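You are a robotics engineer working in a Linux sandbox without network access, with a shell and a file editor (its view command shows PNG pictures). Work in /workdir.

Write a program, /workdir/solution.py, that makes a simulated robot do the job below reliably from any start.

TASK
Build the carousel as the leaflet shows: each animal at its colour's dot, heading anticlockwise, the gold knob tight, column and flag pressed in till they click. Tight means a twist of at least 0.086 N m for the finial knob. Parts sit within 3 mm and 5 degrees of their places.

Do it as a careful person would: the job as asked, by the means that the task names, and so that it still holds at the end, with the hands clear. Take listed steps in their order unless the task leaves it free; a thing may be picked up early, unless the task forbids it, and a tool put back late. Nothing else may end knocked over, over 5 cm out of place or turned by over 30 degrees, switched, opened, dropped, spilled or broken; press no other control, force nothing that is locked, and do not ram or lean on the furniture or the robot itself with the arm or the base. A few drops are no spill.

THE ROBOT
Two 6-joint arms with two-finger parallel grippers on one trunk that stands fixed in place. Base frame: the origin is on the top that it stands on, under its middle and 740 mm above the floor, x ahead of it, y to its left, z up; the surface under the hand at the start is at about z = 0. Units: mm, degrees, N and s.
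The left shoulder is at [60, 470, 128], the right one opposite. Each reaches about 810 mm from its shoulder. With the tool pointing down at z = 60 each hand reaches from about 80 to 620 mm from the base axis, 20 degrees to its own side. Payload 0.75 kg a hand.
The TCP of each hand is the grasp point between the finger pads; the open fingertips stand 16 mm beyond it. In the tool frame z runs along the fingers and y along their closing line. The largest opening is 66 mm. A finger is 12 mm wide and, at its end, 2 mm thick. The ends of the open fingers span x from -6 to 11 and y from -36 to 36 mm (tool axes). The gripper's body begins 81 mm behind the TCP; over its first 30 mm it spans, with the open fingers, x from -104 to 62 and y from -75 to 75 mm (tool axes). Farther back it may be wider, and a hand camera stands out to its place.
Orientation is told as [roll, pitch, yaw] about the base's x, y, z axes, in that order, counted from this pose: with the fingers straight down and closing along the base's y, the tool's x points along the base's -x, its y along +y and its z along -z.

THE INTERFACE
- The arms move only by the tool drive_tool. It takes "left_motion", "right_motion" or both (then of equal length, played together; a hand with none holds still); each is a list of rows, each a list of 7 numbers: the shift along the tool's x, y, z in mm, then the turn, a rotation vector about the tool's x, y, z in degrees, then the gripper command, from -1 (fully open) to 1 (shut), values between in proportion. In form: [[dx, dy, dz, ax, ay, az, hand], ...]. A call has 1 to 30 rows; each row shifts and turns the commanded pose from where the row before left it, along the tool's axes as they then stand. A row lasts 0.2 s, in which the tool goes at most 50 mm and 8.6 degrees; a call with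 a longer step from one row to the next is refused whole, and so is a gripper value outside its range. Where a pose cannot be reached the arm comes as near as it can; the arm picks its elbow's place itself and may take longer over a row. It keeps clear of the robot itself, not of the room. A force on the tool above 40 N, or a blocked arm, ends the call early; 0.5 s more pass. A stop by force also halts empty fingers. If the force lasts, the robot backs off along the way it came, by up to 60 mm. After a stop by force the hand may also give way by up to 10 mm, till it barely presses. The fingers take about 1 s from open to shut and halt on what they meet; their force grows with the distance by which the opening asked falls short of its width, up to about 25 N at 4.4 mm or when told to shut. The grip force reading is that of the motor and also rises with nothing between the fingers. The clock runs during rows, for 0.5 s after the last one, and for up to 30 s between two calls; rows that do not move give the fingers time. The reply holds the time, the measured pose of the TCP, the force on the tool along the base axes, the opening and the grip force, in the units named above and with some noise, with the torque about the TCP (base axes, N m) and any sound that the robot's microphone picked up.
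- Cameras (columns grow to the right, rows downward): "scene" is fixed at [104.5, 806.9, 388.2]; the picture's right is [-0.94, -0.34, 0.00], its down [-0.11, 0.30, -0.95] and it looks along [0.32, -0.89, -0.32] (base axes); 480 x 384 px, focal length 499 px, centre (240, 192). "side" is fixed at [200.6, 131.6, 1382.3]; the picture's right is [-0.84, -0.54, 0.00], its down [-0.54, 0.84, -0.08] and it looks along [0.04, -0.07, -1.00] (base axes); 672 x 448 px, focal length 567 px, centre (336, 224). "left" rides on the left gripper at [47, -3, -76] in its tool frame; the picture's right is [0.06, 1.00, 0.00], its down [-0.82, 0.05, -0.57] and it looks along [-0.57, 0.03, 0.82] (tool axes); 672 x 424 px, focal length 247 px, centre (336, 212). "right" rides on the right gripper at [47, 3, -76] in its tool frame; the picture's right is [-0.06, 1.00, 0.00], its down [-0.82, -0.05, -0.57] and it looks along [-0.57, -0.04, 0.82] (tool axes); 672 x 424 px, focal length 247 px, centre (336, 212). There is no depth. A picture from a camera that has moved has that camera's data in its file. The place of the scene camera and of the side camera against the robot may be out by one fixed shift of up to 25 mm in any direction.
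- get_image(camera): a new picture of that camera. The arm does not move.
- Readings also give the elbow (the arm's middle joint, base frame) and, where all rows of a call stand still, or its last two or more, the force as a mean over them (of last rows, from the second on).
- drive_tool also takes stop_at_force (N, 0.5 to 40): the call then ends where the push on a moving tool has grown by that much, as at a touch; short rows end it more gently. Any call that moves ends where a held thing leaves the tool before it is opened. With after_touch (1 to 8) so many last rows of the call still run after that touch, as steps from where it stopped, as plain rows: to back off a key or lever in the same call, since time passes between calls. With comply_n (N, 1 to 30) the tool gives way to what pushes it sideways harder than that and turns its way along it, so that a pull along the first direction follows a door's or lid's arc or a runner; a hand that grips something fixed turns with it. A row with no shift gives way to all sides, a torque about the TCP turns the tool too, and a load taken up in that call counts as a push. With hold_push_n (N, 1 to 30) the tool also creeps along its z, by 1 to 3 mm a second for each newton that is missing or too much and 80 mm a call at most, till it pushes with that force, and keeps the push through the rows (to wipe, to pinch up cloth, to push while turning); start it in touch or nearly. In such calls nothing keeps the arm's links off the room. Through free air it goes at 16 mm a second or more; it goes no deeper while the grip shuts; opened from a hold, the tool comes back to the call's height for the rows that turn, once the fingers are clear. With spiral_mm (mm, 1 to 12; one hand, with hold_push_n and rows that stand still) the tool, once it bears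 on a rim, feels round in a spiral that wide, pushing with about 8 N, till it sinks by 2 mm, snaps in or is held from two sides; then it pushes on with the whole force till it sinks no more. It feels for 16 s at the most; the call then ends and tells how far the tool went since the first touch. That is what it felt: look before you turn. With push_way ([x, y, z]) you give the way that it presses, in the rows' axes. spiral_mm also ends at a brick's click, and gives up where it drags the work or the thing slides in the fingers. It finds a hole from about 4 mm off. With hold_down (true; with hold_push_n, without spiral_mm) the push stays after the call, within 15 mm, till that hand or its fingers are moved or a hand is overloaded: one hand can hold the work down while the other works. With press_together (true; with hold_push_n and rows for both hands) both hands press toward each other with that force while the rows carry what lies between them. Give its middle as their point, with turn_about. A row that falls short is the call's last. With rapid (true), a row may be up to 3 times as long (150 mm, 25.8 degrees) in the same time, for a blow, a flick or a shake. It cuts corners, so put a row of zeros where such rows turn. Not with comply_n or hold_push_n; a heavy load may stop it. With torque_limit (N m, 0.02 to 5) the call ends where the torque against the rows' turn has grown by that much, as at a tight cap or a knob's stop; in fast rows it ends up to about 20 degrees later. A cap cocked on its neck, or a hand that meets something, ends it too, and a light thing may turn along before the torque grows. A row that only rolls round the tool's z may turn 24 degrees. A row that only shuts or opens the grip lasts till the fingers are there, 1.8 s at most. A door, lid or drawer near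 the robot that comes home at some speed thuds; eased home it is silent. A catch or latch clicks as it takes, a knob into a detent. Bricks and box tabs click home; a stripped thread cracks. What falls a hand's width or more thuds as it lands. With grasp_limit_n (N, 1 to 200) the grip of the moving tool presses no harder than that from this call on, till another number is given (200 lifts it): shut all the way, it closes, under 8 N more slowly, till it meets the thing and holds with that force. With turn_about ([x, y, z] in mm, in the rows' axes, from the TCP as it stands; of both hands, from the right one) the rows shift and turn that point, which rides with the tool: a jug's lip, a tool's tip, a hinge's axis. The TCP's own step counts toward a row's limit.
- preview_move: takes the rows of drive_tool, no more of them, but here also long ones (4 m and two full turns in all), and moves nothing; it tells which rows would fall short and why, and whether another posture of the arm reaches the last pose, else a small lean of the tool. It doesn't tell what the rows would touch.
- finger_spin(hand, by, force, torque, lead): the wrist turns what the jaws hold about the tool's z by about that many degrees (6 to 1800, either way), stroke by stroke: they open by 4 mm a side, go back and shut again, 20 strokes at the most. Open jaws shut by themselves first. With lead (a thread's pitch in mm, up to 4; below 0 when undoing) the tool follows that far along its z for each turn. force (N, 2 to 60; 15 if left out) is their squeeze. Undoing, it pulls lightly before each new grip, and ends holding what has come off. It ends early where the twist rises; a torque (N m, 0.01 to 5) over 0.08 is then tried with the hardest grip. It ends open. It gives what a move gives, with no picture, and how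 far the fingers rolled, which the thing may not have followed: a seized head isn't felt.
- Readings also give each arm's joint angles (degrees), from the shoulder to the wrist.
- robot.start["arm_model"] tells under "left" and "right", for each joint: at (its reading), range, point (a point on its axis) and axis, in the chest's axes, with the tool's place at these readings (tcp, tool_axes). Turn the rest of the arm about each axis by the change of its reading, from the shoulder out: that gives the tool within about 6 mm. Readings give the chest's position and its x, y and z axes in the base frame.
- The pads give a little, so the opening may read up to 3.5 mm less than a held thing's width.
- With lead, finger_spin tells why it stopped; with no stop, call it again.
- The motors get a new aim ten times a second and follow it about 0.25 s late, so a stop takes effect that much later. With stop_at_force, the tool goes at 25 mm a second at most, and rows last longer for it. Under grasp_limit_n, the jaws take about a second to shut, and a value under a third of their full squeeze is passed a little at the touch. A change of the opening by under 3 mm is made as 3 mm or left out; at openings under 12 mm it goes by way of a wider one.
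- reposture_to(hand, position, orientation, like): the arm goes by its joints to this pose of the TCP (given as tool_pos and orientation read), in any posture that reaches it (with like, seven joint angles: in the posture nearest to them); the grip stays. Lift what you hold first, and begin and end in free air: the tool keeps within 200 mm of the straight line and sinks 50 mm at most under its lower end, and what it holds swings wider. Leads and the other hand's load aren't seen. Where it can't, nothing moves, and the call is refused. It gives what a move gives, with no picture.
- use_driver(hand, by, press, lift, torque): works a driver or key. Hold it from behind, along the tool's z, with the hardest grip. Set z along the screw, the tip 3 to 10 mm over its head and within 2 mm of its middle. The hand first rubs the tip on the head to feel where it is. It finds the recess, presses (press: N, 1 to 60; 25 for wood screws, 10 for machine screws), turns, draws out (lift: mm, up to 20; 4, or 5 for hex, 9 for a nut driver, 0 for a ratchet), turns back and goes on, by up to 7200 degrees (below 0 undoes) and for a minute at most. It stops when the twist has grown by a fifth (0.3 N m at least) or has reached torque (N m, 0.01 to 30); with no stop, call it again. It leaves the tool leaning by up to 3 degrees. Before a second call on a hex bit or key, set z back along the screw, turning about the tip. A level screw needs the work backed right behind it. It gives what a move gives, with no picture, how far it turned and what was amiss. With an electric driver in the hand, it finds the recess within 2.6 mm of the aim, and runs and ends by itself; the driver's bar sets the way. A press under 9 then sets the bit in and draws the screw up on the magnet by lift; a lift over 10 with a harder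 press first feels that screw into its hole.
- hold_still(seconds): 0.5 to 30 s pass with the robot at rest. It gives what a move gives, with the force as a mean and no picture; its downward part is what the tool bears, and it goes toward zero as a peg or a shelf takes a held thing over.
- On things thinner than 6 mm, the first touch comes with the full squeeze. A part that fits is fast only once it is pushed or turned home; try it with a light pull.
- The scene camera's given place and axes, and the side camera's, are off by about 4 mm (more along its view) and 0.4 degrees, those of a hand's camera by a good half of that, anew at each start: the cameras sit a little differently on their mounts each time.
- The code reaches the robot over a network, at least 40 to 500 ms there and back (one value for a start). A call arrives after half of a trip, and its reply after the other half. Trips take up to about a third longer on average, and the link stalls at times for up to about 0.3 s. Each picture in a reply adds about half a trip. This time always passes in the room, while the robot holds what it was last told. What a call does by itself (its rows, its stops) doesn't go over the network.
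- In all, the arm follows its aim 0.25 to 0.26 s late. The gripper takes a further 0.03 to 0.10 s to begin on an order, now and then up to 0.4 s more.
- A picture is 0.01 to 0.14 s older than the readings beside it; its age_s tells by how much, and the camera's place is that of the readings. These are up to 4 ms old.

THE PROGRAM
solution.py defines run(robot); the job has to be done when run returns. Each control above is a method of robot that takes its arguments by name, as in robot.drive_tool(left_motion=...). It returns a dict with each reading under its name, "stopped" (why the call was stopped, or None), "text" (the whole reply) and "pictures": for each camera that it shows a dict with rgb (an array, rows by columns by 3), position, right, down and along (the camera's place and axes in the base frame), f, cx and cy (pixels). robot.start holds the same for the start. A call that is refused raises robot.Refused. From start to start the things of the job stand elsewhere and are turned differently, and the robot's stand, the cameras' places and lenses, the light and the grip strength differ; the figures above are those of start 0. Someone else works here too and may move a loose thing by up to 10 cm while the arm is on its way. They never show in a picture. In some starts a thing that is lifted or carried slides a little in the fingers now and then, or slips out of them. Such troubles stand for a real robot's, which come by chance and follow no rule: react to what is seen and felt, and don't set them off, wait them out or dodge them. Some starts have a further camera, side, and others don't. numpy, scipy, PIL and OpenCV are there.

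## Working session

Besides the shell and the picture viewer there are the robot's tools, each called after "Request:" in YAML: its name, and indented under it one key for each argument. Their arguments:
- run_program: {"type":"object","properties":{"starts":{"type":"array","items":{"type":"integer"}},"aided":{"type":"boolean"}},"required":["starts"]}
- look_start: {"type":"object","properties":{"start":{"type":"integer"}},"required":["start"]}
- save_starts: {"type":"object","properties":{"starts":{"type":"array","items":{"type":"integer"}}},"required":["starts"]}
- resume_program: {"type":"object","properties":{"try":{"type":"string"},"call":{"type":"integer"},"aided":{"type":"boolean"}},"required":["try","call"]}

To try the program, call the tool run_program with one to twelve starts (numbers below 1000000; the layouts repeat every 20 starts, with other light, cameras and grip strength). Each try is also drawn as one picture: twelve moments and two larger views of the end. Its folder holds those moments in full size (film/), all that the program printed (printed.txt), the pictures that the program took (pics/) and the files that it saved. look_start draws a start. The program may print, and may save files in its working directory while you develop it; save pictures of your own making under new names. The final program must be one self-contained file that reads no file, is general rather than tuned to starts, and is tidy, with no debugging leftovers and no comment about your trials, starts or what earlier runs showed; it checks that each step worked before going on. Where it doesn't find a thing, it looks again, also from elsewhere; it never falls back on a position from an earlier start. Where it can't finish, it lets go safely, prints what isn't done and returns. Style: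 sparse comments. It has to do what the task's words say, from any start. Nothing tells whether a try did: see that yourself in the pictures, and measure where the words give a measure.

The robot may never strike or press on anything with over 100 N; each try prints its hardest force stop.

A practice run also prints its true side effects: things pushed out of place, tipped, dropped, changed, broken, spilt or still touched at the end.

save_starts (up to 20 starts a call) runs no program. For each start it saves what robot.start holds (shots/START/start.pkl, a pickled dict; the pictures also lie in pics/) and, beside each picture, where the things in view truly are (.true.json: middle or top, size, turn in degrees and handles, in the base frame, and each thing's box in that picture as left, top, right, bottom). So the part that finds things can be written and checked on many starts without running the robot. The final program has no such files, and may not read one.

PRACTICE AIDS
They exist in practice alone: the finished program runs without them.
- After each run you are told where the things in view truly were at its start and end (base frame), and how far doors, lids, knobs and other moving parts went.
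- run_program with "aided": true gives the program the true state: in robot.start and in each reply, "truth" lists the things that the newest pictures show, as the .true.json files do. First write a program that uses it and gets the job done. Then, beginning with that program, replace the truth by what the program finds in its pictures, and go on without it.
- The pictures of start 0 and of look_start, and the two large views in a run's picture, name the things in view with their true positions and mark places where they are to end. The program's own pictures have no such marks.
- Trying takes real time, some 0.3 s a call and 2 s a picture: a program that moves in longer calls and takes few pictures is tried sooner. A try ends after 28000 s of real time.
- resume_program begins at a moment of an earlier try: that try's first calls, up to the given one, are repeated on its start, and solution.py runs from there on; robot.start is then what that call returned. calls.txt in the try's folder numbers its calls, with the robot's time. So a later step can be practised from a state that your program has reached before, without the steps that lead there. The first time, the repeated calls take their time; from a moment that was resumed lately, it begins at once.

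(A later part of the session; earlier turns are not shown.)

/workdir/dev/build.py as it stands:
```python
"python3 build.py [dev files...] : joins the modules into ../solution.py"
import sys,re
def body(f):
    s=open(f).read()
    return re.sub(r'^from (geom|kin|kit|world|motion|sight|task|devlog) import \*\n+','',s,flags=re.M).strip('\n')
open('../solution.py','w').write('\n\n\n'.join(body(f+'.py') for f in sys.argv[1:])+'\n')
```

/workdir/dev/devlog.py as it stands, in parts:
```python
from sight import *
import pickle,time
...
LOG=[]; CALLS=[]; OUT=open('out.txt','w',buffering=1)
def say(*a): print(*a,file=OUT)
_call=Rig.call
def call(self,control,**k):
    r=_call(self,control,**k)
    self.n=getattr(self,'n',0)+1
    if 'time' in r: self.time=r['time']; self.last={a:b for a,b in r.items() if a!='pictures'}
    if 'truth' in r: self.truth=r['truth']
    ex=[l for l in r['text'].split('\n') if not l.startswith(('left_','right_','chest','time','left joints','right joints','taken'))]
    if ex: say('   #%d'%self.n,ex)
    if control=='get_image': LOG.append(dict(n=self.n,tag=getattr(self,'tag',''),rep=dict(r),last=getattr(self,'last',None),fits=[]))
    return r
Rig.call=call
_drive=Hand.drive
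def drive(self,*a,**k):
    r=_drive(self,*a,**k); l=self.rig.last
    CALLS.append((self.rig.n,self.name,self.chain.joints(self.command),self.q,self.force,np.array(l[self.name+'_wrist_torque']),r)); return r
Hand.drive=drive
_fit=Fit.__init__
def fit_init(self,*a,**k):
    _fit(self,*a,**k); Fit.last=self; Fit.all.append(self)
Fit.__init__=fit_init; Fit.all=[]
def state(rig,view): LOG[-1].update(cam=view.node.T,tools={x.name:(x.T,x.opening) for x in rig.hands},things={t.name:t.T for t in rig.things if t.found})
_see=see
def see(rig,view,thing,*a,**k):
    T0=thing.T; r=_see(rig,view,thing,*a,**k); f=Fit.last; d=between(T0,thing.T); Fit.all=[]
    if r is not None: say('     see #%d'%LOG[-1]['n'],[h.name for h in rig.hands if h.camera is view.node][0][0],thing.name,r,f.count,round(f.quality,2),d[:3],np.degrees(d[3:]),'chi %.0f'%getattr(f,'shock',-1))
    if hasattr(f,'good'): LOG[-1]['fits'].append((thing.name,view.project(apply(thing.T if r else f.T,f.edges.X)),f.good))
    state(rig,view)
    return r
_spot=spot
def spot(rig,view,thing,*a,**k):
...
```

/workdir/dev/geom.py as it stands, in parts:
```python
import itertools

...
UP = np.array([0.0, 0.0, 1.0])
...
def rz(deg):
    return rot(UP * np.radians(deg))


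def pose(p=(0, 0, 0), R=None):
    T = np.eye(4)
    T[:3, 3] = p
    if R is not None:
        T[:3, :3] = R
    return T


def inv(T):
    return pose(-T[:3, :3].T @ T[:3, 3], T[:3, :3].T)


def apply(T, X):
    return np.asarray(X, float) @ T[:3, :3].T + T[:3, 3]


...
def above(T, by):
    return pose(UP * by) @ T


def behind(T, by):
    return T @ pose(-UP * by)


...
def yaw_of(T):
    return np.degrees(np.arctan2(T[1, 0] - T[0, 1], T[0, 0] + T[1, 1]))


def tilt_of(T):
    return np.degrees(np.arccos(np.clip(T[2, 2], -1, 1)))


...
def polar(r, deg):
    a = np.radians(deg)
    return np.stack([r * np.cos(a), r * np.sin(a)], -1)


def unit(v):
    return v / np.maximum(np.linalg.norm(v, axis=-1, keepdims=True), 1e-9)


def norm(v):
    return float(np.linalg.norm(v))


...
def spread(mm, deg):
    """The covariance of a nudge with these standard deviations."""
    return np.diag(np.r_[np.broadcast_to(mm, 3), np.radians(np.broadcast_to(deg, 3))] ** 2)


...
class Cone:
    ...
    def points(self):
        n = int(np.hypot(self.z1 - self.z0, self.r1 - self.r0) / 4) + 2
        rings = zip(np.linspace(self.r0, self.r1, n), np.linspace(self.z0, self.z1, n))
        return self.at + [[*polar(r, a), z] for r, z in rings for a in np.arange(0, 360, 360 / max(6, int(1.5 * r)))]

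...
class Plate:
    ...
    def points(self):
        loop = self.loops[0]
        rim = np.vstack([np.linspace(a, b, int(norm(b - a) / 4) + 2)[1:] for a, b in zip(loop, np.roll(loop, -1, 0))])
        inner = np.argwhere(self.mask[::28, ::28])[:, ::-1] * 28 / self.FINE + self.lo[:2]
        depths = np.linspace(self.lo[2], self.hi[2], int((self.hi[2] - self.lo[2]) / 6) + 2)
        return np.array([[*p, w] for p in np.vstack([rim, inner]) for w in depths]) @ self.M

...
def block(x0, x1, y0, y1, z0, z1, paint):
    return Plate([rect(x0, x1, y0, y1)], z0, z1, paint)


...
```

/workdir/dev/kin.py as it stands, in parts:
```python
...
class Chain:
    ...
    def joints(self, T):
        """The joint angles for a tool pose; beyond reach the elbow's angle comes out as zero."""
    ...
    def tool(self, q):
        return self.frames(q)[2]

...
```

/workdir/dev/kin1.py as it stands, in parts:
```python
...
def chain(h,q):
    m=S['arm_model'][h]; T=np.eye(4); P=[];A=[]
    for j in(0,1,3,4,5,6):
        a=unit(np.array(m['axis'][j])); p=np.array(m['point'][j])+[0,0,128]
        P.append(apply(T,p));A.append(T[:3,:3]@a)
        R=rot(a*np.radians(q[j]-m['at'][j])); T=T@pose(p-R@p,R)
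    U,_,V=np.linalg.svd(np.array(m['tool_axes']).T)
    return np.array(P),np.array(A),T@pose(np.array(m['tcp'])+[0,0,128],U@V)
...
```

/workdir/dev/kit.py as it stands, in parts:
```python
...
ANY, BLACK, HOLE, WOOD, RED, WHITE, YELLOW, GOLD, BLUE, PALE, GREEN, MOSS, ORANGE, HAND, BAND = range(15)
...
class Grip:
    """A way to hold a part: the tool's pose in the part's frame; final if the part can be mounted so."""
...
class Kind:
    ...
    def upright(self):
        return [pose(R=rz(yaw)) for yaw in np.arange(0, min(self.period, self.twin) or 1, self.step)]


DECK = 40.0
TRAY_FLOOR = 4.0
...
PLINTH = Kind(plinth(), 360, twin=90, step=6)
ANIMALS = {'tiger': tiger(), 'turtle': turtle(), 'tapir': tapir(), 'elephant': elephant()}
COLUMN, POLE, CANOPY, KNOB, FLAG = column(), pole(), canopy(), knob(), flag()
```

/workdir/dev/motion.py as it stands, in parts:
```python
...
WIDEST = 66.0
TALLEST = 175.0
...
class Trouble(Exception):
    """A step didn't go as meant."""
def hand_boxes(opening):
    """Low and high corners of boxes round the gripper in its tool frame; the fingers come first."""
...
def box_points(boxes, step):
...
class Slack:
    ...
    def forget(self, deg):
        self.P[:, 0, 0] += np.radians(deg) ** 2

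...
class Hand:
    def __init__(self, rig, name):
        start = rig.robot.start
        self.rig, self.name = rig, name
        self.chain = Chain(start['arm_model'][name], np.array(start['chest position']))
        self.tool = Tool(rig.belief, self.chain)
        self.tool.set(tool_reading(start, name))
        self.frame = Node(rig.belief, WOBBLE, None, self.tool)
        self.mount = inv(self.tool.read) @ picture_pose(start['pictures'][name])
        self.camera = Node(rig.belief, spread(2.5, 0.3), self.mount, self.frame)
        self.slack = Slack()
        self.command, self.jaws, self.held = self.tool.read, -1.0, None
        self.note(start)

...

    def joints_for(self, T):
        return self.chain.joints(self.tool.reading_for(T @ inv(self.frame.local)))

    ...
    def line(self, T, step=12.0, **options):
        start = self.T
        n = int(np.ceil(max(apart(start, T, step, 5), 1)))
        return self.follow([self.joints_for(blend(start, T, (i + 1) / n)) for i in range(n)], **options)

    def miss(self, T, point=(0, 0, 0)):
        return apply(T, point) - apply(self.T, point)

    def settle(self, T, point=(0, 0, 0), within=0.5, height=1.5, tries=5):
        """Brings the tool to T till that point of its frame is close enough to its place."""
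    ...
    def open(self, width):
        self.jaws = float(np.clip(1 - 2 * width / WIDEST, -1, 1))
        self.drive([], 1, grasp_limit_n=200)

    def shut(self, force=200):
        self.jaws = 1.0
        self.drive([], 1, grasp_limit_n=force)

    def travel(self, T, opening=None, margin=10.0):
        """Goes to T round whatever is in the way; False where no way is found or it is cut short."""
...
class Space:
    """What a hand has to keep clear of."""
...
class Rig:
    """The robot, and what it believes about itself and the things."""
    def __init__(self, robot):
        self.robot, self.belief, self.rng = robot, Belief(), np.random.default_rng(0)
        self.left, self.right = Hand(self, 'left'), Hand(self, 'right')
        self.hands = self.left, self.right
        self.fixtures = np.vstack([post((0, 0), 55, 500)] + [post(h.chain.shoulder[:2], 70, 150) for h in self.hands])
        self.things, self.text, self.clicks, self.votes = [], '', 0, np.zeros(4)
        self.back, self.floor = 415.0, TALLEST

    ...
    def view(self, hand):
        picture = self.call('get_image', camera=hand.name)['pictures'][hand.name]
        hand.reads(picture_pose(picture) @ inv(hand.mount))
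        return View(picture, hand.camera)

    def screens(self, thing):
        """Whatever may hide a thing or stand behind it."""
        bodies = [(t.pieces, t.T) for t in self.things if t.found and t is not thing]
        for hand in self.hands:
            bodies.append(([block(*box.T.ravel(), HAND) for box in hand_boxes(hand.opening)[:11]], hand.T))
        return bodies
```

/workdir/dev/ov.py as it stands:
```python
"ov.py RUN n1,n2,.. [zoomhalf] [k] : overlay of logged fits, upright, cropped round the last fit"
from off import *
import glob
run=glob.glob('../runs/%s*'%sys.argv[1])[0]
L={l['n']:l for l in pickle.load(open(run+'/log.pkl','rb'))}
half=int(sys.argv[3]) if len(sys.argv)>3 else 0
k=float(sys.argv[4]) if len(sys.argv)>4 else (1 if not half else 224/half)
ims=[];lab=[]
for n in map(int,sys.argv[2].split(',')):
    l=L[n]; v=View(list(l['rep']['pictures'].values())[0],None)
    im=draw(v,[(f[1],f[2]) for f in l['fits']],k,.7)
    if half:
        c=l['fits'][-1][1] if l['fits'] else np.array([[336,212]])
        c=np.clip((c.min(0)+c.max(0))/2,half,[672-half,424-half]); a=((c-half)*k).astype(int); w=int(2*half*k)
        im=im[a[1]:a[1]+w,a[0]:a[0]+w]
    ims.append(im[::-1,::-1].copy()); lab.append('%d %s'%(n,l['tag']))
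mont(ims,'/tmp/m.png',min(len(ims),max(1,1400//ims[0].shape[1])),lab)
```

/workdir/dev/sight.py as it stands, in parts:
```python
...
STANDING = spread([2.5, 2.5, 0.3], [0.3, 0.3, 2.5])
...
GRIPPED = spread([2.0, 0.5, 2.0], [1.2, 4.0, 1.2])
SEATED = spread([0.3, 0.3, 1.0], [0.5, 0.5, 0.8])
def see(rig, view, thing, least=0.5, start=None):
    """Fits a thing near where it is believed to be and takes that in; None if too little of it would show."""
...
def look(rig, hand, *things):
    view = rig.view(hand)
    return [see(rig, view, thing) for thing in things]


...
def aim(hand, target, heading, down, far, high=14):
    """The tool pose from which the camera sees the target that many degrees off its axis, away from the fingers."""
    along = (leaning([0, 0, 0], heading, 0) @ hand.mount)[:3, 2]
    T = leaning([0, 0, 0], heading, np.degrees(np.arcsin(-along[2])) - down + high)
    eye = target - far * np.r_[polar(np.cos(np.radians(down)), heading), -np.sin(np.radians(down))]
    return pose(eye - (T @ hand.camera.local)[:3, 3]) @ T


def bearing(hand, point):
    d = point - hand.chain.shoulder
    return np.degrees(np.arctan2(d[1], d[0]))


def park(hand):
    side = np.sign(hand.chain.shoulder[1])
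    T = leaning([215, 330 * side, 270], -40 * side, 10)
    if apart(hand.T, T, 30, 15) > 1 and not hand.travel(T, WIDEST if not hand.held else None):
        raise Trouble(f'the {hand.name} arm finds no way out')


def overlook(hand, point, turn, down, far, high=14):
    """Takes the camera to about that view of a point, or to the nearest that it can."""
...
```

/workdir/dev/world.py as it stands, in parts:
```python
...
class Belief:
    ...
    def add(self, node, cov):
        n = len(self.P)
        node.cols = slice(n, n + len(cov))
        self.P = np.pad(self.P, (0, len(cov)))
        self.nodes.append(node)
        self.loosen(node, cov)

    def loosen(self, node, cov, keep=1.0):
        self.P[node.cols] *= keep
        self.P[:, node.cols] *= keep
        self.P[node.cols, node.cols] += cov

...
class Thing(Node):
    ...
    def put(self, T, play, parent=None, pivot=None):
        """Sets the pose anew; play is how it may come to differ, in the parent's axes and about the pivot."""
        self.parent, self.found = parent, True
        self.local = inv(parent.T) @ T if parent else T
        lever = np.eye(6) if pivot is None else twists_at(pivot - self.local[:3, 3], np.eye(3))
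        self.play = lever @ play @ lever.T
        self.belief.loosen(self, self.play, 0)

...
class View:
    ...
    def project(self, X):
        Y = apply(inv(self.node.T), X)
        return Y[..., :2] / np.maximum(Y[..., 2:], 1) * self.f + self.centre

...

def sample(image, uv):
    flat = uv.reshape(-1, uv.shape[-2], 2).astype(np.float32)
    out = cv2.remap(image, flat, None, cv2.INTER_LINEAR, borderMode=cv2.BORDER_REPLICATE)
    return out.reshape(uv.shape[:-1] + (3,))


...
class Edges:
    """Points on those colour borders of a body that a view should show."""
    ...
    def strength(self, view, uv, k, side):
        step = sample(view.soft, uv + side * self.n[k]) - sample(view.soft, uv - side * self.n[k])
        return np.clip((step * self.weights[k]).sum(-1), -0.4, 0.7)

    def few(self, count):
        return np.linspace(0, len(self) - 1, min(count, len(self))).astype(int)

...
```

```bash
cd /workdir/dev; cat > plan.py <<'E'
from sight import *


# ---------------------------------------------------------------- planning

APPROACH = 45.0
LIFT = 35.0
TAKING, LEAVING = 18.0, 8.0


class Planner:
    """Chooses the hand and the grip that take a part from one pose to another."""

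    def __init__(self, rig, part):
        self.rig, self.part, self.known = rig, part, {}
        self.spaces = {hand: Space(hand, [part], alone=True) for hand in rig.hands}

    def posture(self, hand, T, rise):
        q = hand.chain.joints(T)
        room = min(hand.room(T), hand.room(above(T, rise))) if hand.chain.room(q) > -8 else -1
        return max(0, 25 - room) / 15 + abs(q[3]) + abs(q[5]) / 2 if room > 0 else np.inf

    def crowding(self, hand, T, rise, width, spare):
        back = min(APPROACH, 2.5 * spare)
        stations = [(behind(T, back * share), width + spare) for share in (0, 0.5, 1)] + [(above(T, rise), width)]
        gap = min(self.spaces[hand].gap(*station) for station in stations)
        return max(0, 12 - gap) ** 2 / 25 if gap > 1 and hand.room(behind(T, back)) > -4 else np.inf

    def cost(self, hand, grip, part_pose, rise, spare=None):
        """Of the arm's posture there or, given the jaws' spare opening, of the nearness of other things."""
        T = part_pose @ grip.T
        key = (hand.name, rise, spare, grip.width, *np.rint(T[:3] * [50, 50, 50, 1]).ravel())
        if key not in self.known:
            self.known[key] = self.crowding(hand, T, rise, grip.width, spare) if spare else self.posture(hand, T, rise)
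        return self.known[key]

    def move(self, start, goals, final):
        """The cheapest (cost, hand, grip, goal); without a start, for the part as it is held."""
        part, options, best = self.part, [], (np.inf, None, None, None)
        rise = part.kind.depth + part.kind.rise if final else LIFT
        for hand in self.rig.hands:
            if start is None:
                ways = [Grip(inv(part.local), hand.grip.width, 0, hand.grip.final)] if hand.held is part else []
            else:
                ways = part.kind.grips
            for grip in ways:
                taking = 0 if start is None else self.cost(hand, grip, start, LIFT)
                if taking < np.inf and (grip.final or not final):
                    options += [(grip.cost + taking + self.cost(hand, grip, goal, rise), hand, grip, goal)
                                for goal in goals]
        for bound, hand, grip, goal in sorted(options, key=lambda option: option[0]):
            if bound >= best[0]:
                break
            cost = bound + (0 if start is None else self.cost(hand, grip, start, LIFT, TAKING))
            if cost < best[0]:
                cost += self.cost(hand, grip, goal, rise, LEAVING)
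            if cost < best[0]:
                best = cost, hand, grip, goal
        return best

    def clearings(self):
        """Bare places on the table, the roomiest first."""
        spots = np.array([(x, y) for x in range(130, int(self.rig.back) - 25, 15) for y in range(-300, 301, 15)], float)
        others = self.spaces[self.rig.left].points[:, :2]
        room = np.minimum(cKDTree(self.rig.stock).query(spots)[0] - 85, cKDTree(others).query(spots)[0])
        chosen = []
        for k in np.argsort(-room):
            if room[k] > norm(self.part.kind.hull[:, :2].max(0)) + 8 and all(norm(spots[k] - c) > 40 for c in chosen):
                chosen.append(spots[k])
        return chosen[:6]

    def detour(self, start, goals):
        """The first move of the cheapest pair that stands the part on the table on its way."""
        best, total, kind = (np.inf, None, None, None), np.inf, self.part.kind
        for spot in self.clearings():
            stands = [pose([*spot, 0], rz(yaw)) for yaw in range(0, 360, 30)]
            for stand in stands if kind.period else stands[:1]:
                then = self.move(stand, goals, True)[0]
                if then < total:
                    first = self.move(start, [stand] if kind.period else stands, False)
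                    if first[0] + then < total:
                        best, total = first, first[0] + then
        return best
E
cat > task.py <<'E'
from plan import *


# ---------------------------------------------------------------- finding the parts

def sweep(rig, things, centre, reach):
    """Looks at a region from one side after another till these things are found."""
    hand = min(rig.hands, key=lambda h: norm(h.chain.shoulder - centre) + 500 * bool(h.held))
    side = np.sign(hand.chain.shoulder[1])
    park(rig.other(hand))
    for turn, down in ((10, 55), (45, 55), (-25, 60), (25, 75), (0, 40)):
        if all(t.found for t in things):
            break
        if overlook(hand, centre, side * turn, down, 310, 20):
            view = rig.view(hand)
            for thing in rig.things:
                if thing.found and see(rig, view, thing) is False and thing in things:
                    thing.found = False
            for thing in things:
                if not thing.found:
                    spot(rig, view, thing, thing.kind.upright(), centre, reach)
    return all(t.found for t in things)


def find_plinth(rig):
    plinth, flat = rig.plinth, spread([40, 40, 0.3], [0.1, 0.1, 20])
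    for hand, y in itertools.product(rig.hands, (20, 140, -100)):
        centre = plinth.T[:3, 3] if plinth.T[0, 3] and y == 20 else np.array([290.0, y, 0])
        park(rig.other(hand))
        if overlook(hand, centre, 0, 65, 300):
            view = rig.view(hand)
            if spot(rig, view, plinth, PLINTH.upright(), centre, 170, flat):
                plinth.play, rig.votes = spread([2.5, 2.5, 0.05], [0.03, 0.03, 2]), np.zeros(4)
                orient(rig, view, plinth)
                return
    raise Trouble('the plinth is not in sight')


def calibrate(rig, hand):
    """Views of the plinth from all round tell the arm's errors."""
    side = np.sign(hand.chain.shoulder[1])
    park(rig.other(hand))
    for turn, down, far in ((0, 65, 290), (45, 50, 280), (-40, 50, 280), (10, 35, 300), (-15, 80, 270)):
        if overlook(hand, rig.plinth.middle, side * turn, down, far):
            view = rig.view(hand)
            if see(rig, view, rig.plinth):
                orient(rig, view, rig.plinth)
            else:
                find_plinth(rig)


def survey(rig):
    find_plinth(rig)
    for hand in rig.hands:
        calibrate(rig, hand)
        side = np.sign(hand.chain.shoulder[1])
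        sweep(rig, [t for t in rig.things[1:] if t.side == side], np.array([310, 270 * side, 2.0]), 180)
    clouds = np.vstack([apply(t.T, t.kind.cloud) for t in rig.things[1:] if t.found])
    rig.stock, rig.back = clouds[:, :2], max(400, clouds[:, 0].max(), rig.plinth.T[0, 3] + 90) + 15
    rig.floor = TRAY_FLOOR


def recover(rig, part):
    """Finds a part that isn't where it was."""
    centre = part.middle * [1, 1, 0] + UP * 2
    if not sweep(rig, [part], centre, 150):
        raise Trouble(f'the {part.name} is not in sight')


# ---------------------------------------------------------------- taking

def fetch(rig, hand, part, grip):
    park(rig.other(hand))
    if not hand.travel(behind(part.T @ grip.T, APPROACH), grip.width + TAKING):
        raise Trouble(f'no way to the {part.name}')
    for back in (APPROACH, 20):
        T = behind(part.T @ grip.T, back)
        hand.line(T, step=8)
        if not look(rig, hand, part)[0]:
            part.found = False
            hand.line(behind(hand.T, 80 - back))
            raise Trouble(f'the {part.name} is not where it was')
        grip = grip
    T = part.T @ grip.T
    hand.settle(behind(T, 12), within=0.8)
    hand.line(T, step=5)
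    hand.settle(T, within=0.7, height=0.8, tries=3)
    say('   miss', hand.miss(T))
    hand.shut()
    say('   opening', hand.opening)
    if not -5 < hand.opening - grip.width < 3:
        hand.open(grip.width + TAKING)
        hand.line(behind(hand.T, APPROACH), free=False)
        raise Trouble(f'the {part.name} is not between the fingers')
    part.pieces = part.kind.pieces
    part.put(hand.T @ inv(grip.T), GRIPPED, hand.frame, UP * 8)
    hand.held, hand.grip = part, grip
    hand.slack.forget(0.3)
    hand.line(above(hand.T, LIFT), step=6)
    look(rig, hand, part)


# ---------------------------------------------------------------- mounting

def vantage(rig, hand, part, goal):
    """Takes the other hand to where its camera best shows the held part over its goal."""
    other, kind = rig.other(hand), part.kind
    mouth, space = apply(goal, UP * kind.depth), Space(other)
    lowered = apply(goal @ inv(part.local), box_points(hand_boxes(hand.opening + LEAVING), 25))
    space.partner = np.vstack([space.partner, lowered])
    space.points = np.vstack([space.points, apply(part.T, kind.cloud)])
    own = unit((mouth - hand.camera.T[:3, 3])[:2])
    target, options = (mouth + [0, 0, DECK + 10] + mouth * [1, 1, 0] * 0) * [1, 1, 0.5], []
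    wide = norm(kind.hull[:, :2].max(0))
    for turn, down, far in itertools.product(range(-75, 76, 15), (20, 33, 46), (130, 165, 210)):
        T = aim(other, target, bearing(other, target) + turn, down, far + 0.5 * wide)
        if other.room(T) > 3 and space.gap(T, WIDEST) > 12:
            view = Prospect(rig.lens[other.name], T @ other.camera.local)
            bodies = [(other.boxes(WIDEST), T)]
            counts = []
            for thing in (part, rig.plinth, part.socket):
                edges = Edges(view, thing.pieces, thing.T, rig.screens(thing, other) + bodies, gap=7)
                counts.append((1 / (1 + (np.linalg.norm(apply(thing.T, edges.X) - mouth, axis=1) / 50) ** 2)).sum())
            across = abs(np.cross(np.r_[own, 0], unit((mouth - view.T[:3, 3]) * [1, 1, 0]))[2])
            options.append((np.log(np.add(counts, 2)) @ [1, 0.5, 0.5] + across, T, (turn, down, far, np.round(counts))))
    for _, T, why in sorted(options, key=lambda option: -option[0])[:4]:
        if other.travel(T, WIDEST, 12):
            say('   vantage', len(options), why)
            return True
    return False


def watch(rig, part, hands):
    """Brings the estimates of the carousel and the part up to date with these hands' cameras."""
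    built, seen = [], []
    for hand in hands:
        view = rig.view(hand)
        built += [see(rig, view, thing) for thing in rig.things if thing.built]
        seen.append(see(rig, view, part))
    return any(built), any(seen)


def aimed(part, seat):
    """The seat in the base frame; where any turn will do, the part's present one."""
    goal = part.socket.T @ seat
    return goal @ pose(R=rz(yaw_of(inv(goal) @ part.T))) if part.spins else goal


def offset(part, seat):
    """The part's foot as seen from its seat, and its tilt."""
    D = inv(part.socket.T @ seat) @ part.T
    return D[:3, 3], tilt_of(D)


def hover(hand, part, seat, height, shift=(0, 0), within=0.3):
    T = above(pose([*shift, 0]) @ aimed(part, seat), height) @ inv(part.local)
    return hand.settle(T, part.local[:3, 3], within, 1.0)


def lower(hand, part, seat, height, shift=(0, 0), step=2.0):
    T = above(pose([*shift, 0]) @ aimed(part, seat), height) @ inv(part.local)
    hand.line(T, step, free=False)
    say('   lower to %.1f' % height, shift, *offset(part, seat), hand.force)
    return offset(part, seat)[0][2]


def align(rig, hand, part, seat, height, hands):
    for _ in range(4):
        hover(hand, part, seat, height)
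        built, seen = watch(rig, part, hands)
        if not built:
            rig.plinth.found = False
            raise Trouble('the carousel is not where it was')
        if not seen:
            raise Trouble(f'the {part.name} does not show in the hand')
        foot, tilt = offset(part, seat)
        say('   align %.0f' % height, foot, round(tilt, 2), round(yaw_of(inv(aimed(part, seat)) @ part.T), 1))
        if norm(foot[:2]) < 0.4 + 0.1 * (height - part.kind.depth) and tilt < 1.0:
            return


TAPS = [(0, 0)] + [tuple(polar(r, a + 30 * r)) for r, n in ((0.7, 6), (1.4, 10)) for a in np.arange(n) * 360 / n]


def enter(rig, hand, part, seat, hands):
    """Tries the mouth with light taps, round the likeliest spot, till the foot goes in."""
    depth = part.kind.depth
    for i, shift in enumerate(TAPS):
        hover(hand, part, seat, depth + 2, shift, 0.25)
        if lower(hand, part, seat, depth - 5, shift) < depth - 3.2:
            return shift
        lower(hand, part, seat, depth + 2.5, shift)
        if i % 3 == 0:
            watch(rig, part, hands)
    raise Trouble(f'the {part.name} does not go in')


def release(hand, part, parent, play):
    width = hand.grip.width + LEAVING
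    hand.line(hand.T, free=False)
    hand.held = None
    part.put(part.T, play, parent)
    hand.open(width)
    hand.slack.forget(0.3)
    hand.line(behind(hand.T, 22), step=6, free=False)


def mount(rig, hand, part, goal):
    kind, seat, other = part.kind, inv(part.socket.T) @ goal, rig.other(hand)
    park(other)
    if not hand.travel(above(goal, kind.depth + kind.rise) @ inv(part.local)):
        raise Trouble(f'no way to the place of the {part.name}')
    rig.belief.loosen(part, 0.3 * part.play)
    watch(rig, part, [hand])
    hands = [other, hand] if vantage(rig, hand, part, goal) else [hand]
    if part.kind is COLUMN:
        square_up(rig, hand, part, hands)
        goal = Planner(rig, part).move(None, [part.socket.T @ s for s in part.seats], True)[3]
        seat = inv(part.socket.T) @ goal
    checkpoint(rig, 'hover ' + part.name)
    align(rig, hand, part, seat, kind.depth + 10, hands)
    align(rig, hand, part, seat, kind.depth + 3, hands)
    shift = enter(rig, hand, part, seat, hands)
    watch(rig, part, hands)
    say('   entered', *offset(part, seat))
    clicks = rig.clicks
    for push in (0, 3, 6, 9, 12, 15) if part.clicks else (0, 3, 5):
        lower(hand, part, seat, -push, step=3)
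        if rig.clicks > clicks:
            break
    release(hand, part, part.socket, SEATED)
    watch(rig, part, hands)
    say('   seated', *offset(part, seat))
    part.built = True


def square_up(rig, hand, part, hands):
    """The column's square peg is all that shows how it is turned."""
    yaws, score = np.arange(-45, 45, 1.5), 0
    for h in hands:
        view = rig.view(h)
        for thing in (rig.plinth, part):
            see(rig, view, thing)
        others, marks = rig.screens(part) + [(part.pieces[1:], part.T)], []
        for yaw in yaws:
            T = part.T @ pose(R=rz(yaw))
            edges = Edges(view, part.pieces[:1], T, others)
            k = edges.few(200)
            marks.append(edges.strength(view, view.project(apply(T, edges.X)), k, 1.5).sum() if len(edges) else 0)
        say('   peg', h.name, np.round(marks).astype(int))
        score = score + np.array(marks)
    say('   peg yaw', yaws[score.argmax()])


def set_down(rig, hand, part, goal):
    park(rig.other(hand))
    if not hand.travel(above(goal, 25) @ inv(part.local)):
        raise Trouble(f'no way to set the {part.name} down')
    rig.belief.loosen(part, 0.3 * part.play)
    look(rig, hand, rig.plinth, part)
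    hand.settle(above(goal, 8) @ inv(part.local))
    for height in np.arange(3, -10, -2.0):
        hand.line(above(goal, height) @ inv(part.local), step=2, free=False)
        say('   down', height, part.T[:3, 3], hand.force)
        if part.T[2, 3] > height + 2.5:
            break
    release(hand, part, None, STANDING)
    look(rig, hand, part)


# ---------------------------------------------------------------- the job

class Part(Thing):
    def __init__(self, rig, name, kind, side=0, socket=None, seat=None, clicks=False):
        super().__init__(rig.belief, name, kind)
        self.side, self.socket, self.clicks, self.built = side, socket, clicks, False
        self.spins = kind in (POLE, KNOB, FLAG)
        turns = range(0, 360, 15 if self.spins else kind.period)
        self.seats = [seat @ pose(R=rz(yaw)) for yaw in turns] if socket else []
        rig.things.append(self)


def lay_out(rig):
    plinth = rig.plinth = Part(rig, 'plinth', PLINTH)
    plinth.built = True
    column = Part(rig, 'column', COLUMN, -1, plinth, pose(UP * (DECK - COLUMN.depth)), clicks=True)
    for k, (name, kind) in enumerate(ANIMALS.items()):
        Part(rig, name, kind, 1, plinth, pose([*polar(55, 90 * k), DECK - kind.depth], rz(90 * k + 90)))
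    for k in range(4):
        Part(rig, 'pole', POLE, 1, plinth, pose([*polar(75, 90 * k + 45), DECK - POLE.depth]))
    Part(rig, 'canopy', CANOPY, -1, plinth, pose(UP * (DECK - COLUMN.depth + 103)))
    knob = Part(rig, 'knob', KNOB, -1, column, pose(UP * (103 + 39.6)))
    Part(rig, 'flag', FLAG, -1, knob, pose(UP * (23.6 - FLAG.depth)), clicks=True)


def in_order(rig):
    """The leaflet's order, and within a step the farthest place first."""
    def far(part):
        return -norm((rig.plinth.T @ part.seats[0])[:3, 3] - rig.left.chain.shoulder)

    parts = rig.things[1:]
    return parts[:1] + sorted(parts[1:5], key=far) + sorted(parts[5:9], key=far) + parts[9:]


def advance(rig, part):
    """Does the next thing that the part needs."""
    holder = next((hand for hand in rig.hands if hand.held is part), None)
    if not rig.plinth.found:
        return find_plinth(rig)
    if not part.found:
        return recover(rig, part)
    planner, start = Planner(rig, part), None if holder else part.T
    goals = [part.socket.T @ seat for seat in part.seats]
    cost, hand, grip, goal = planner.move(start, goals, True)
    final = hand is not None
    if not final:
        cost, hand, grip, goal = planner.detour(start, goals)
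    if hand is None:
        raise Trouble(f'neither hand can bring the {part.name} to its place')
    say('plan', part.name, hand.name, 'held' if holder else 'fetch', final, round(cost, 1), goal[:3, 3], 'lean %.0f' % (180 - tilt_of(goal @ grip.T)))
    if not holder:
        fetch(rig, hand, part, grip)
    elif final:
        mount(rig, hand, part, goal)
    else:
        set_down(rig, hand, part, goal)


def build(rig, parts):
    for part in parts:
        for _ in range(12):
            if part.built:
                break
            try:
                advance(rig, part)
            except Trouble as trouble:
                say('TROUBLE', trouble)
        else:
            return part
        checkpoint(rig, 'done ' + part.name)
E
python3 - <<'E'
s=open('world.py').read()
s=s.replace('''def sample(image, uv):''','''class Prospect(View):
    """What a camera would take in from another pose."""

    def __init__(self, view, T):
        self.f, self.centre, self.corner = view.f, view.centre, view.corner
        self.node, self.T = self, T


def sample(image, uv):''')
open('world.py','w').write(s)
s=open('motion.py').read()
s=s.replace('''    def screens(self, thing):
        """Whatever may hide a thing or stand behind it."""
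        bodies = [(t.pieces, t.T) for t in self.things if t.found and t is not thing]
        for hand in self.hands:
            bodies.append(([block(*box.T.ravel(), HAND) for box in hand_boxes(hand.opening)[:11]], hand.T))
        return bodies''','''    def screens(self, thing, but=None):
        """Whatever may hide a thing or stand behind it."""
        return ([(t.pieces, t.T) for t in self.things if t.found and t is not thing]
                + [(hand.boxes(hand.opening), hand.T) for hand in self.hands if hand is not but])''')
s=s.replace('''    def joints_for(self, T):''','''    @staticmethod
    @functools.lru_cache(20)
    def boxes(opening):
        return [block(*box.T.ravel(), HAND) for box in hand_boxes(opening)]

    def joints_for(self, T):''')
s=s.replace("        return View(picture, hand.camera)\n","        self.lens[hand.name] = View(picture, hand.camera)\n        return self.lens[hand.name]\n")
s=s.replace("self.back, self.floor = 415.0, TALLEST","self.back, self.floor, self.lens = 415.0, TALLEST, {}\n        self.plinth = self.stock = None")
s=s.replace("self.command, self.jaws, self.held = self.tool.read, -1.0, None","self.command, self.jaws, self.held, self.grip = self.tool.read, -1.0, None, None")
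open('motion.py','w').write(s)
s=open('geom.py').read().replace("import itertools","import functools\nimport itertools"); open('geom.py','w').write(s)
s=open('build.py').read().replace('sight|task','sight|plan|task'); open('build.py','w').write(s)
s=open('devlog.py').read()
s=s.replace("from sight import *","from task import *").replace("def say(*a): print(*a,file=OUT)","""def say(*a): print(*a,file=OUT)
KINDS=[PLINTH,COLUMN,POLE,CANOPY,KNOB,FLAG,*ANIMALS.values()]
class Saver(pickle.Pickler):
    def persistent_id(s,o):
        if o is s.robot: return 'robot'
        if isinstance(o,Kind): return 'k%d'%KINDS.index(o)
        if isinstance(o,Grip): return ('g',o.T,o.width,o.cost,o.final)
        if isinstance(o,(Cone,Plate)):
            for i,k in enumerate(KINDS):
                for j,p in enumerate(k.pieces+k.holder):
                    if p is o: return ('p',i,j)
        if isinstance(o,View): return ('v',o.f,o.centre,o.corner)
        if isinstance(o,type) and o.__name__ in globals() and o.__module__==Rig.__module__: return ('c',o.__name__)
class Loader(pickle.Unpickler):
    def persistent_load(s,i):
        if isinstance(i,str): return s.robot if i=='robot' else KINDS[int(i[1:])]
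        if i[0]=='c': return globals()[i[1]]
        if i[0]=='g': return Grip(*i[1:])
        if i[0]=='p': return (KINDS[i[1]].pieces+KINDS[i[1]].holder)[i[2]]
        v=View.__new__(View); v.f,v.centre,v.corner=i[1:]; return v
def checkpoint(rig,tag):
    say('== checkpoint',rig.n,tag,'t=%.0f'%rig.time,'real %.0f'%(time.time()-T0))
    with open('cp%d.pkl'%rig.n,'wb') as f: s=Saver(f); s.robot=rig.robot; s.dump(rig)
def restore(robot,path):
    s=Loader(open(path,'rb')); s.robot=robot; return s.load()
T0=time.time()
def finish():
    for l in LOG:
        p=list(l['rep']['pictures'].values())[0]; p['rgb']=cv2.imencode('.png',np.asarray(p['rgb'],np.uint8))[1]
    pickle.dump(LOG,open('log.pkl','wb')); pickle.dump(CALLS,open('calls.pkl','wb'))""")
s=s.replace("LOG.append(dict(n=self.n,tag=getattr(self,'tag',''),rep=dict(r)","LOG.append(dict(n=self.n,tag=getattr(self,'tag',''),rep=dict(r,pictures={a:dict(b) for a,b in r['pictures'].items()})")
s=s.replace("things={t.name:t.T for t in rig.things if t.found})","things={t.name+(str(i) if t.name=='pole' else ''):t.T for i,t in enumerate(rig.things) if t.found})")
s=s.replace("if r is not None: say('     see","if r is False or r and (thing.kind is PLINTH or not thing.built or f.shock>20): say('     see")
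s+='''_orient=orient
def orient(rig,view,p):
    _orient(rig,view,p); say('     votes',rig.votes,round(yaw_of(p.T),1))
'''
open('devlog.py','w').write(s)
s=open('ov.py').read()
s=s.replace("run=glob.glob('../runs/%s*'%sys.argv[1])[0]","run=sorted(glob.glob('../runs/%s*'%sys.argv[1]),key=len)[0]").replace("v=View(list(l['rep']['pictures'].values())[0],None)","v=logview(l)")
open('ov.py','w').write(s)
s=open('off.py').read()
s+='''
def logview(l):
    class N: pass
    n=N(); n.T=l.get('cam'); p=dict(list(l['rep']['pictures'].values())[0])
    if p['rgb'].ndim<3: p['rgb']=cv2.imdecode(p['rgb'],1)
    return View(p,n)
'''
open('off.py','w').write(s)
E
cat > x4.py <<'E'
from devlog import *
def run(robot):
    try: work(robot)
    finally: finish()
def work(robot):
    rig=Rig(robot); lay_out(rig); survey(rig)
    for t in rig.things: say(t.name,t.found,t.T[:3,3],round(yaw_of(t.T),1))
    checkpoint(rig,'survey')
    build(rig,in_order(rig)[:2])
E
python3 build.py geom kin kit world motion sight plan task devlog x4; cd ..; python3 -c "import solution"; rm -f out.txt; grep -n "def hit" -A8 dev/geom.py | head -30
```

```text
126:    def hit(self, o, D):
127-        o = o - self.at
128-        ta, tb = slab(o[2], D[:, 2], self.z0, self.z1)
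129-        r, dr = self.r0 + self.slope * (o[2] - self.z0), self.slope * D[:, 2]
130-        a = D[:, 0] ** 2 + D[:, 1] ** 2 - dr ** 2
131-        b = D[:, :2] @ o[:2] - r * dr
132-        c = o[:2] @ o[:2] - r * r
133-        with np.errstate(divide='ignore', invalid='ignore'):
134-            t = (-b - np.sqrt(b * b - a * c)) / a
--
188:    def hit(self, o, D):
189-        o, D = self.M @ o, D @ self.M.T
190-        ta, tb = slab(o, D, self.lo, self.hi)
191-        ta, tb = ta.max(1), tb.min(1)
192-        out = np.full(len(D), np.inf)
193-        k = np.flatnonzero((ta <= tb) & (ta > 0))
194-        t = ta[k, None] + (tb - ta)[k, None] * np.linspace(0, 1, 12)
195-        uv = np.rint((o[:2] - self.lo[:2] + t[..., None] * D[k, None, :2]) * self.FINE).astype(int)
196-        out[k] = np.where(self.mask[uv[..., 1], uv[..., 0]], t, np.inf).min(1)
```

```bash
cd /workdir/dev; sed -i 's/hand.boxes(hand.opening)/hand.boxes(round(hand.opening))/' motion.py; python3 build.py geom kin kit world motion sight plan task devlog x4
```

```text
(no output)
```

Request:
run_program:
  starts: [0]
  aided: true

```text
start 0: the program ran to its end; ended at 510 s after 338 calls; force stops 0; side effects: none; picture: runs/009_start0/film.png
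truly, at the start (base frame, mm): carousel plinth middle [298.0, 32.0, 20.0], turned 169.0 degrees; wooden elephant middle [254.0, 356.0, 37.0], turned -92.0 degrees; wooden tiger middle [249.0, 250.0, 37.0], turned -92.0 degrees; wooden turtle middle [319.0, 355.0, 33.0], turned -92.0 degrees; wooden tapir middle [314.0, 244.0, 36.0], turned -92.0 degrees; striped pole middle [405.0, 383.0, 63.0], turned 178.0 degrees; striped pole middle [403.0, 327.0, 63.0], turned 178.0 degrees; striped pole middle [400.0, 271.0, 63.0], turned 178.0 degrees; striped pole middle [398.0, 215.0, 63.0], turned 178.0 degrees; carousel canopy middle [354.0, -298.0, 24.0], turned -177.0 degrees; centre column middle [251.0, -185.0, 82.0], turned -97.0 degrees; finial knob middle [223.0, -262.0, 16.0], turned 173.0 degrees; pennant flag middle [224.0, -347.0, 28.0], turned -97.0 degrees; carousel parts tray middle [332.0, 302.0, 13.0], turned -92.0 degrees; carousel parts tray middle [323.0, -274.0, 10.0], turned -97.0 degrees; carousel leaflet middle [595.0, 15.0, 133.0], turned -91.0 degrees
truly, at the end (base frame, mm): carousel plinth middle [298.0, 32.0, 20.0], turned 169.0 degrees; wooden elephant middle [254.0, 356.0, 37.0], turned -92.0 degrees; wooden tiger middle [249.0, 250.0, 37.0], turned -92.0 degrees; wooden turtle middle [290.0, -22.0, 51.0], turned -11.0 degrees; wooden tapir middle [314.0, 244.0, 36.0], turned -92.0 degrees; striped pole middle [405.0, 383.0, 63.0], turned 178.0 degrees; striped pole middle [403.0, 327.0, 63.0], turned 178.0 degrees; striped pole middle [400.0, 271.0, 63.0], turned 178.0 degrees; striped pole middle [398.0, 215.0, 63.0], turned 178.0 degrees; carousel canopy middle [354.0, -298.0, 24.0], turned -177.0 degrees; centre column middle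 [298.0, 32.0, 101.0], turned -101.0 degrees; finial knob middle [223.0, -262.0, 16.0], turned 173.0 degrees; pennant flag middle [224.0, -347.0, 28.0], turned -97.0 degrees; carousel parts tray middle [323.0, -274.0, 10.0], turned -97.0 degrees; carousel leaflet middle [595.0, 15.0, 133.0], turned -91.0 degrees; carousel parts tray middle [332.0, 302.0, 13.0], turned -92.0 degrees
```

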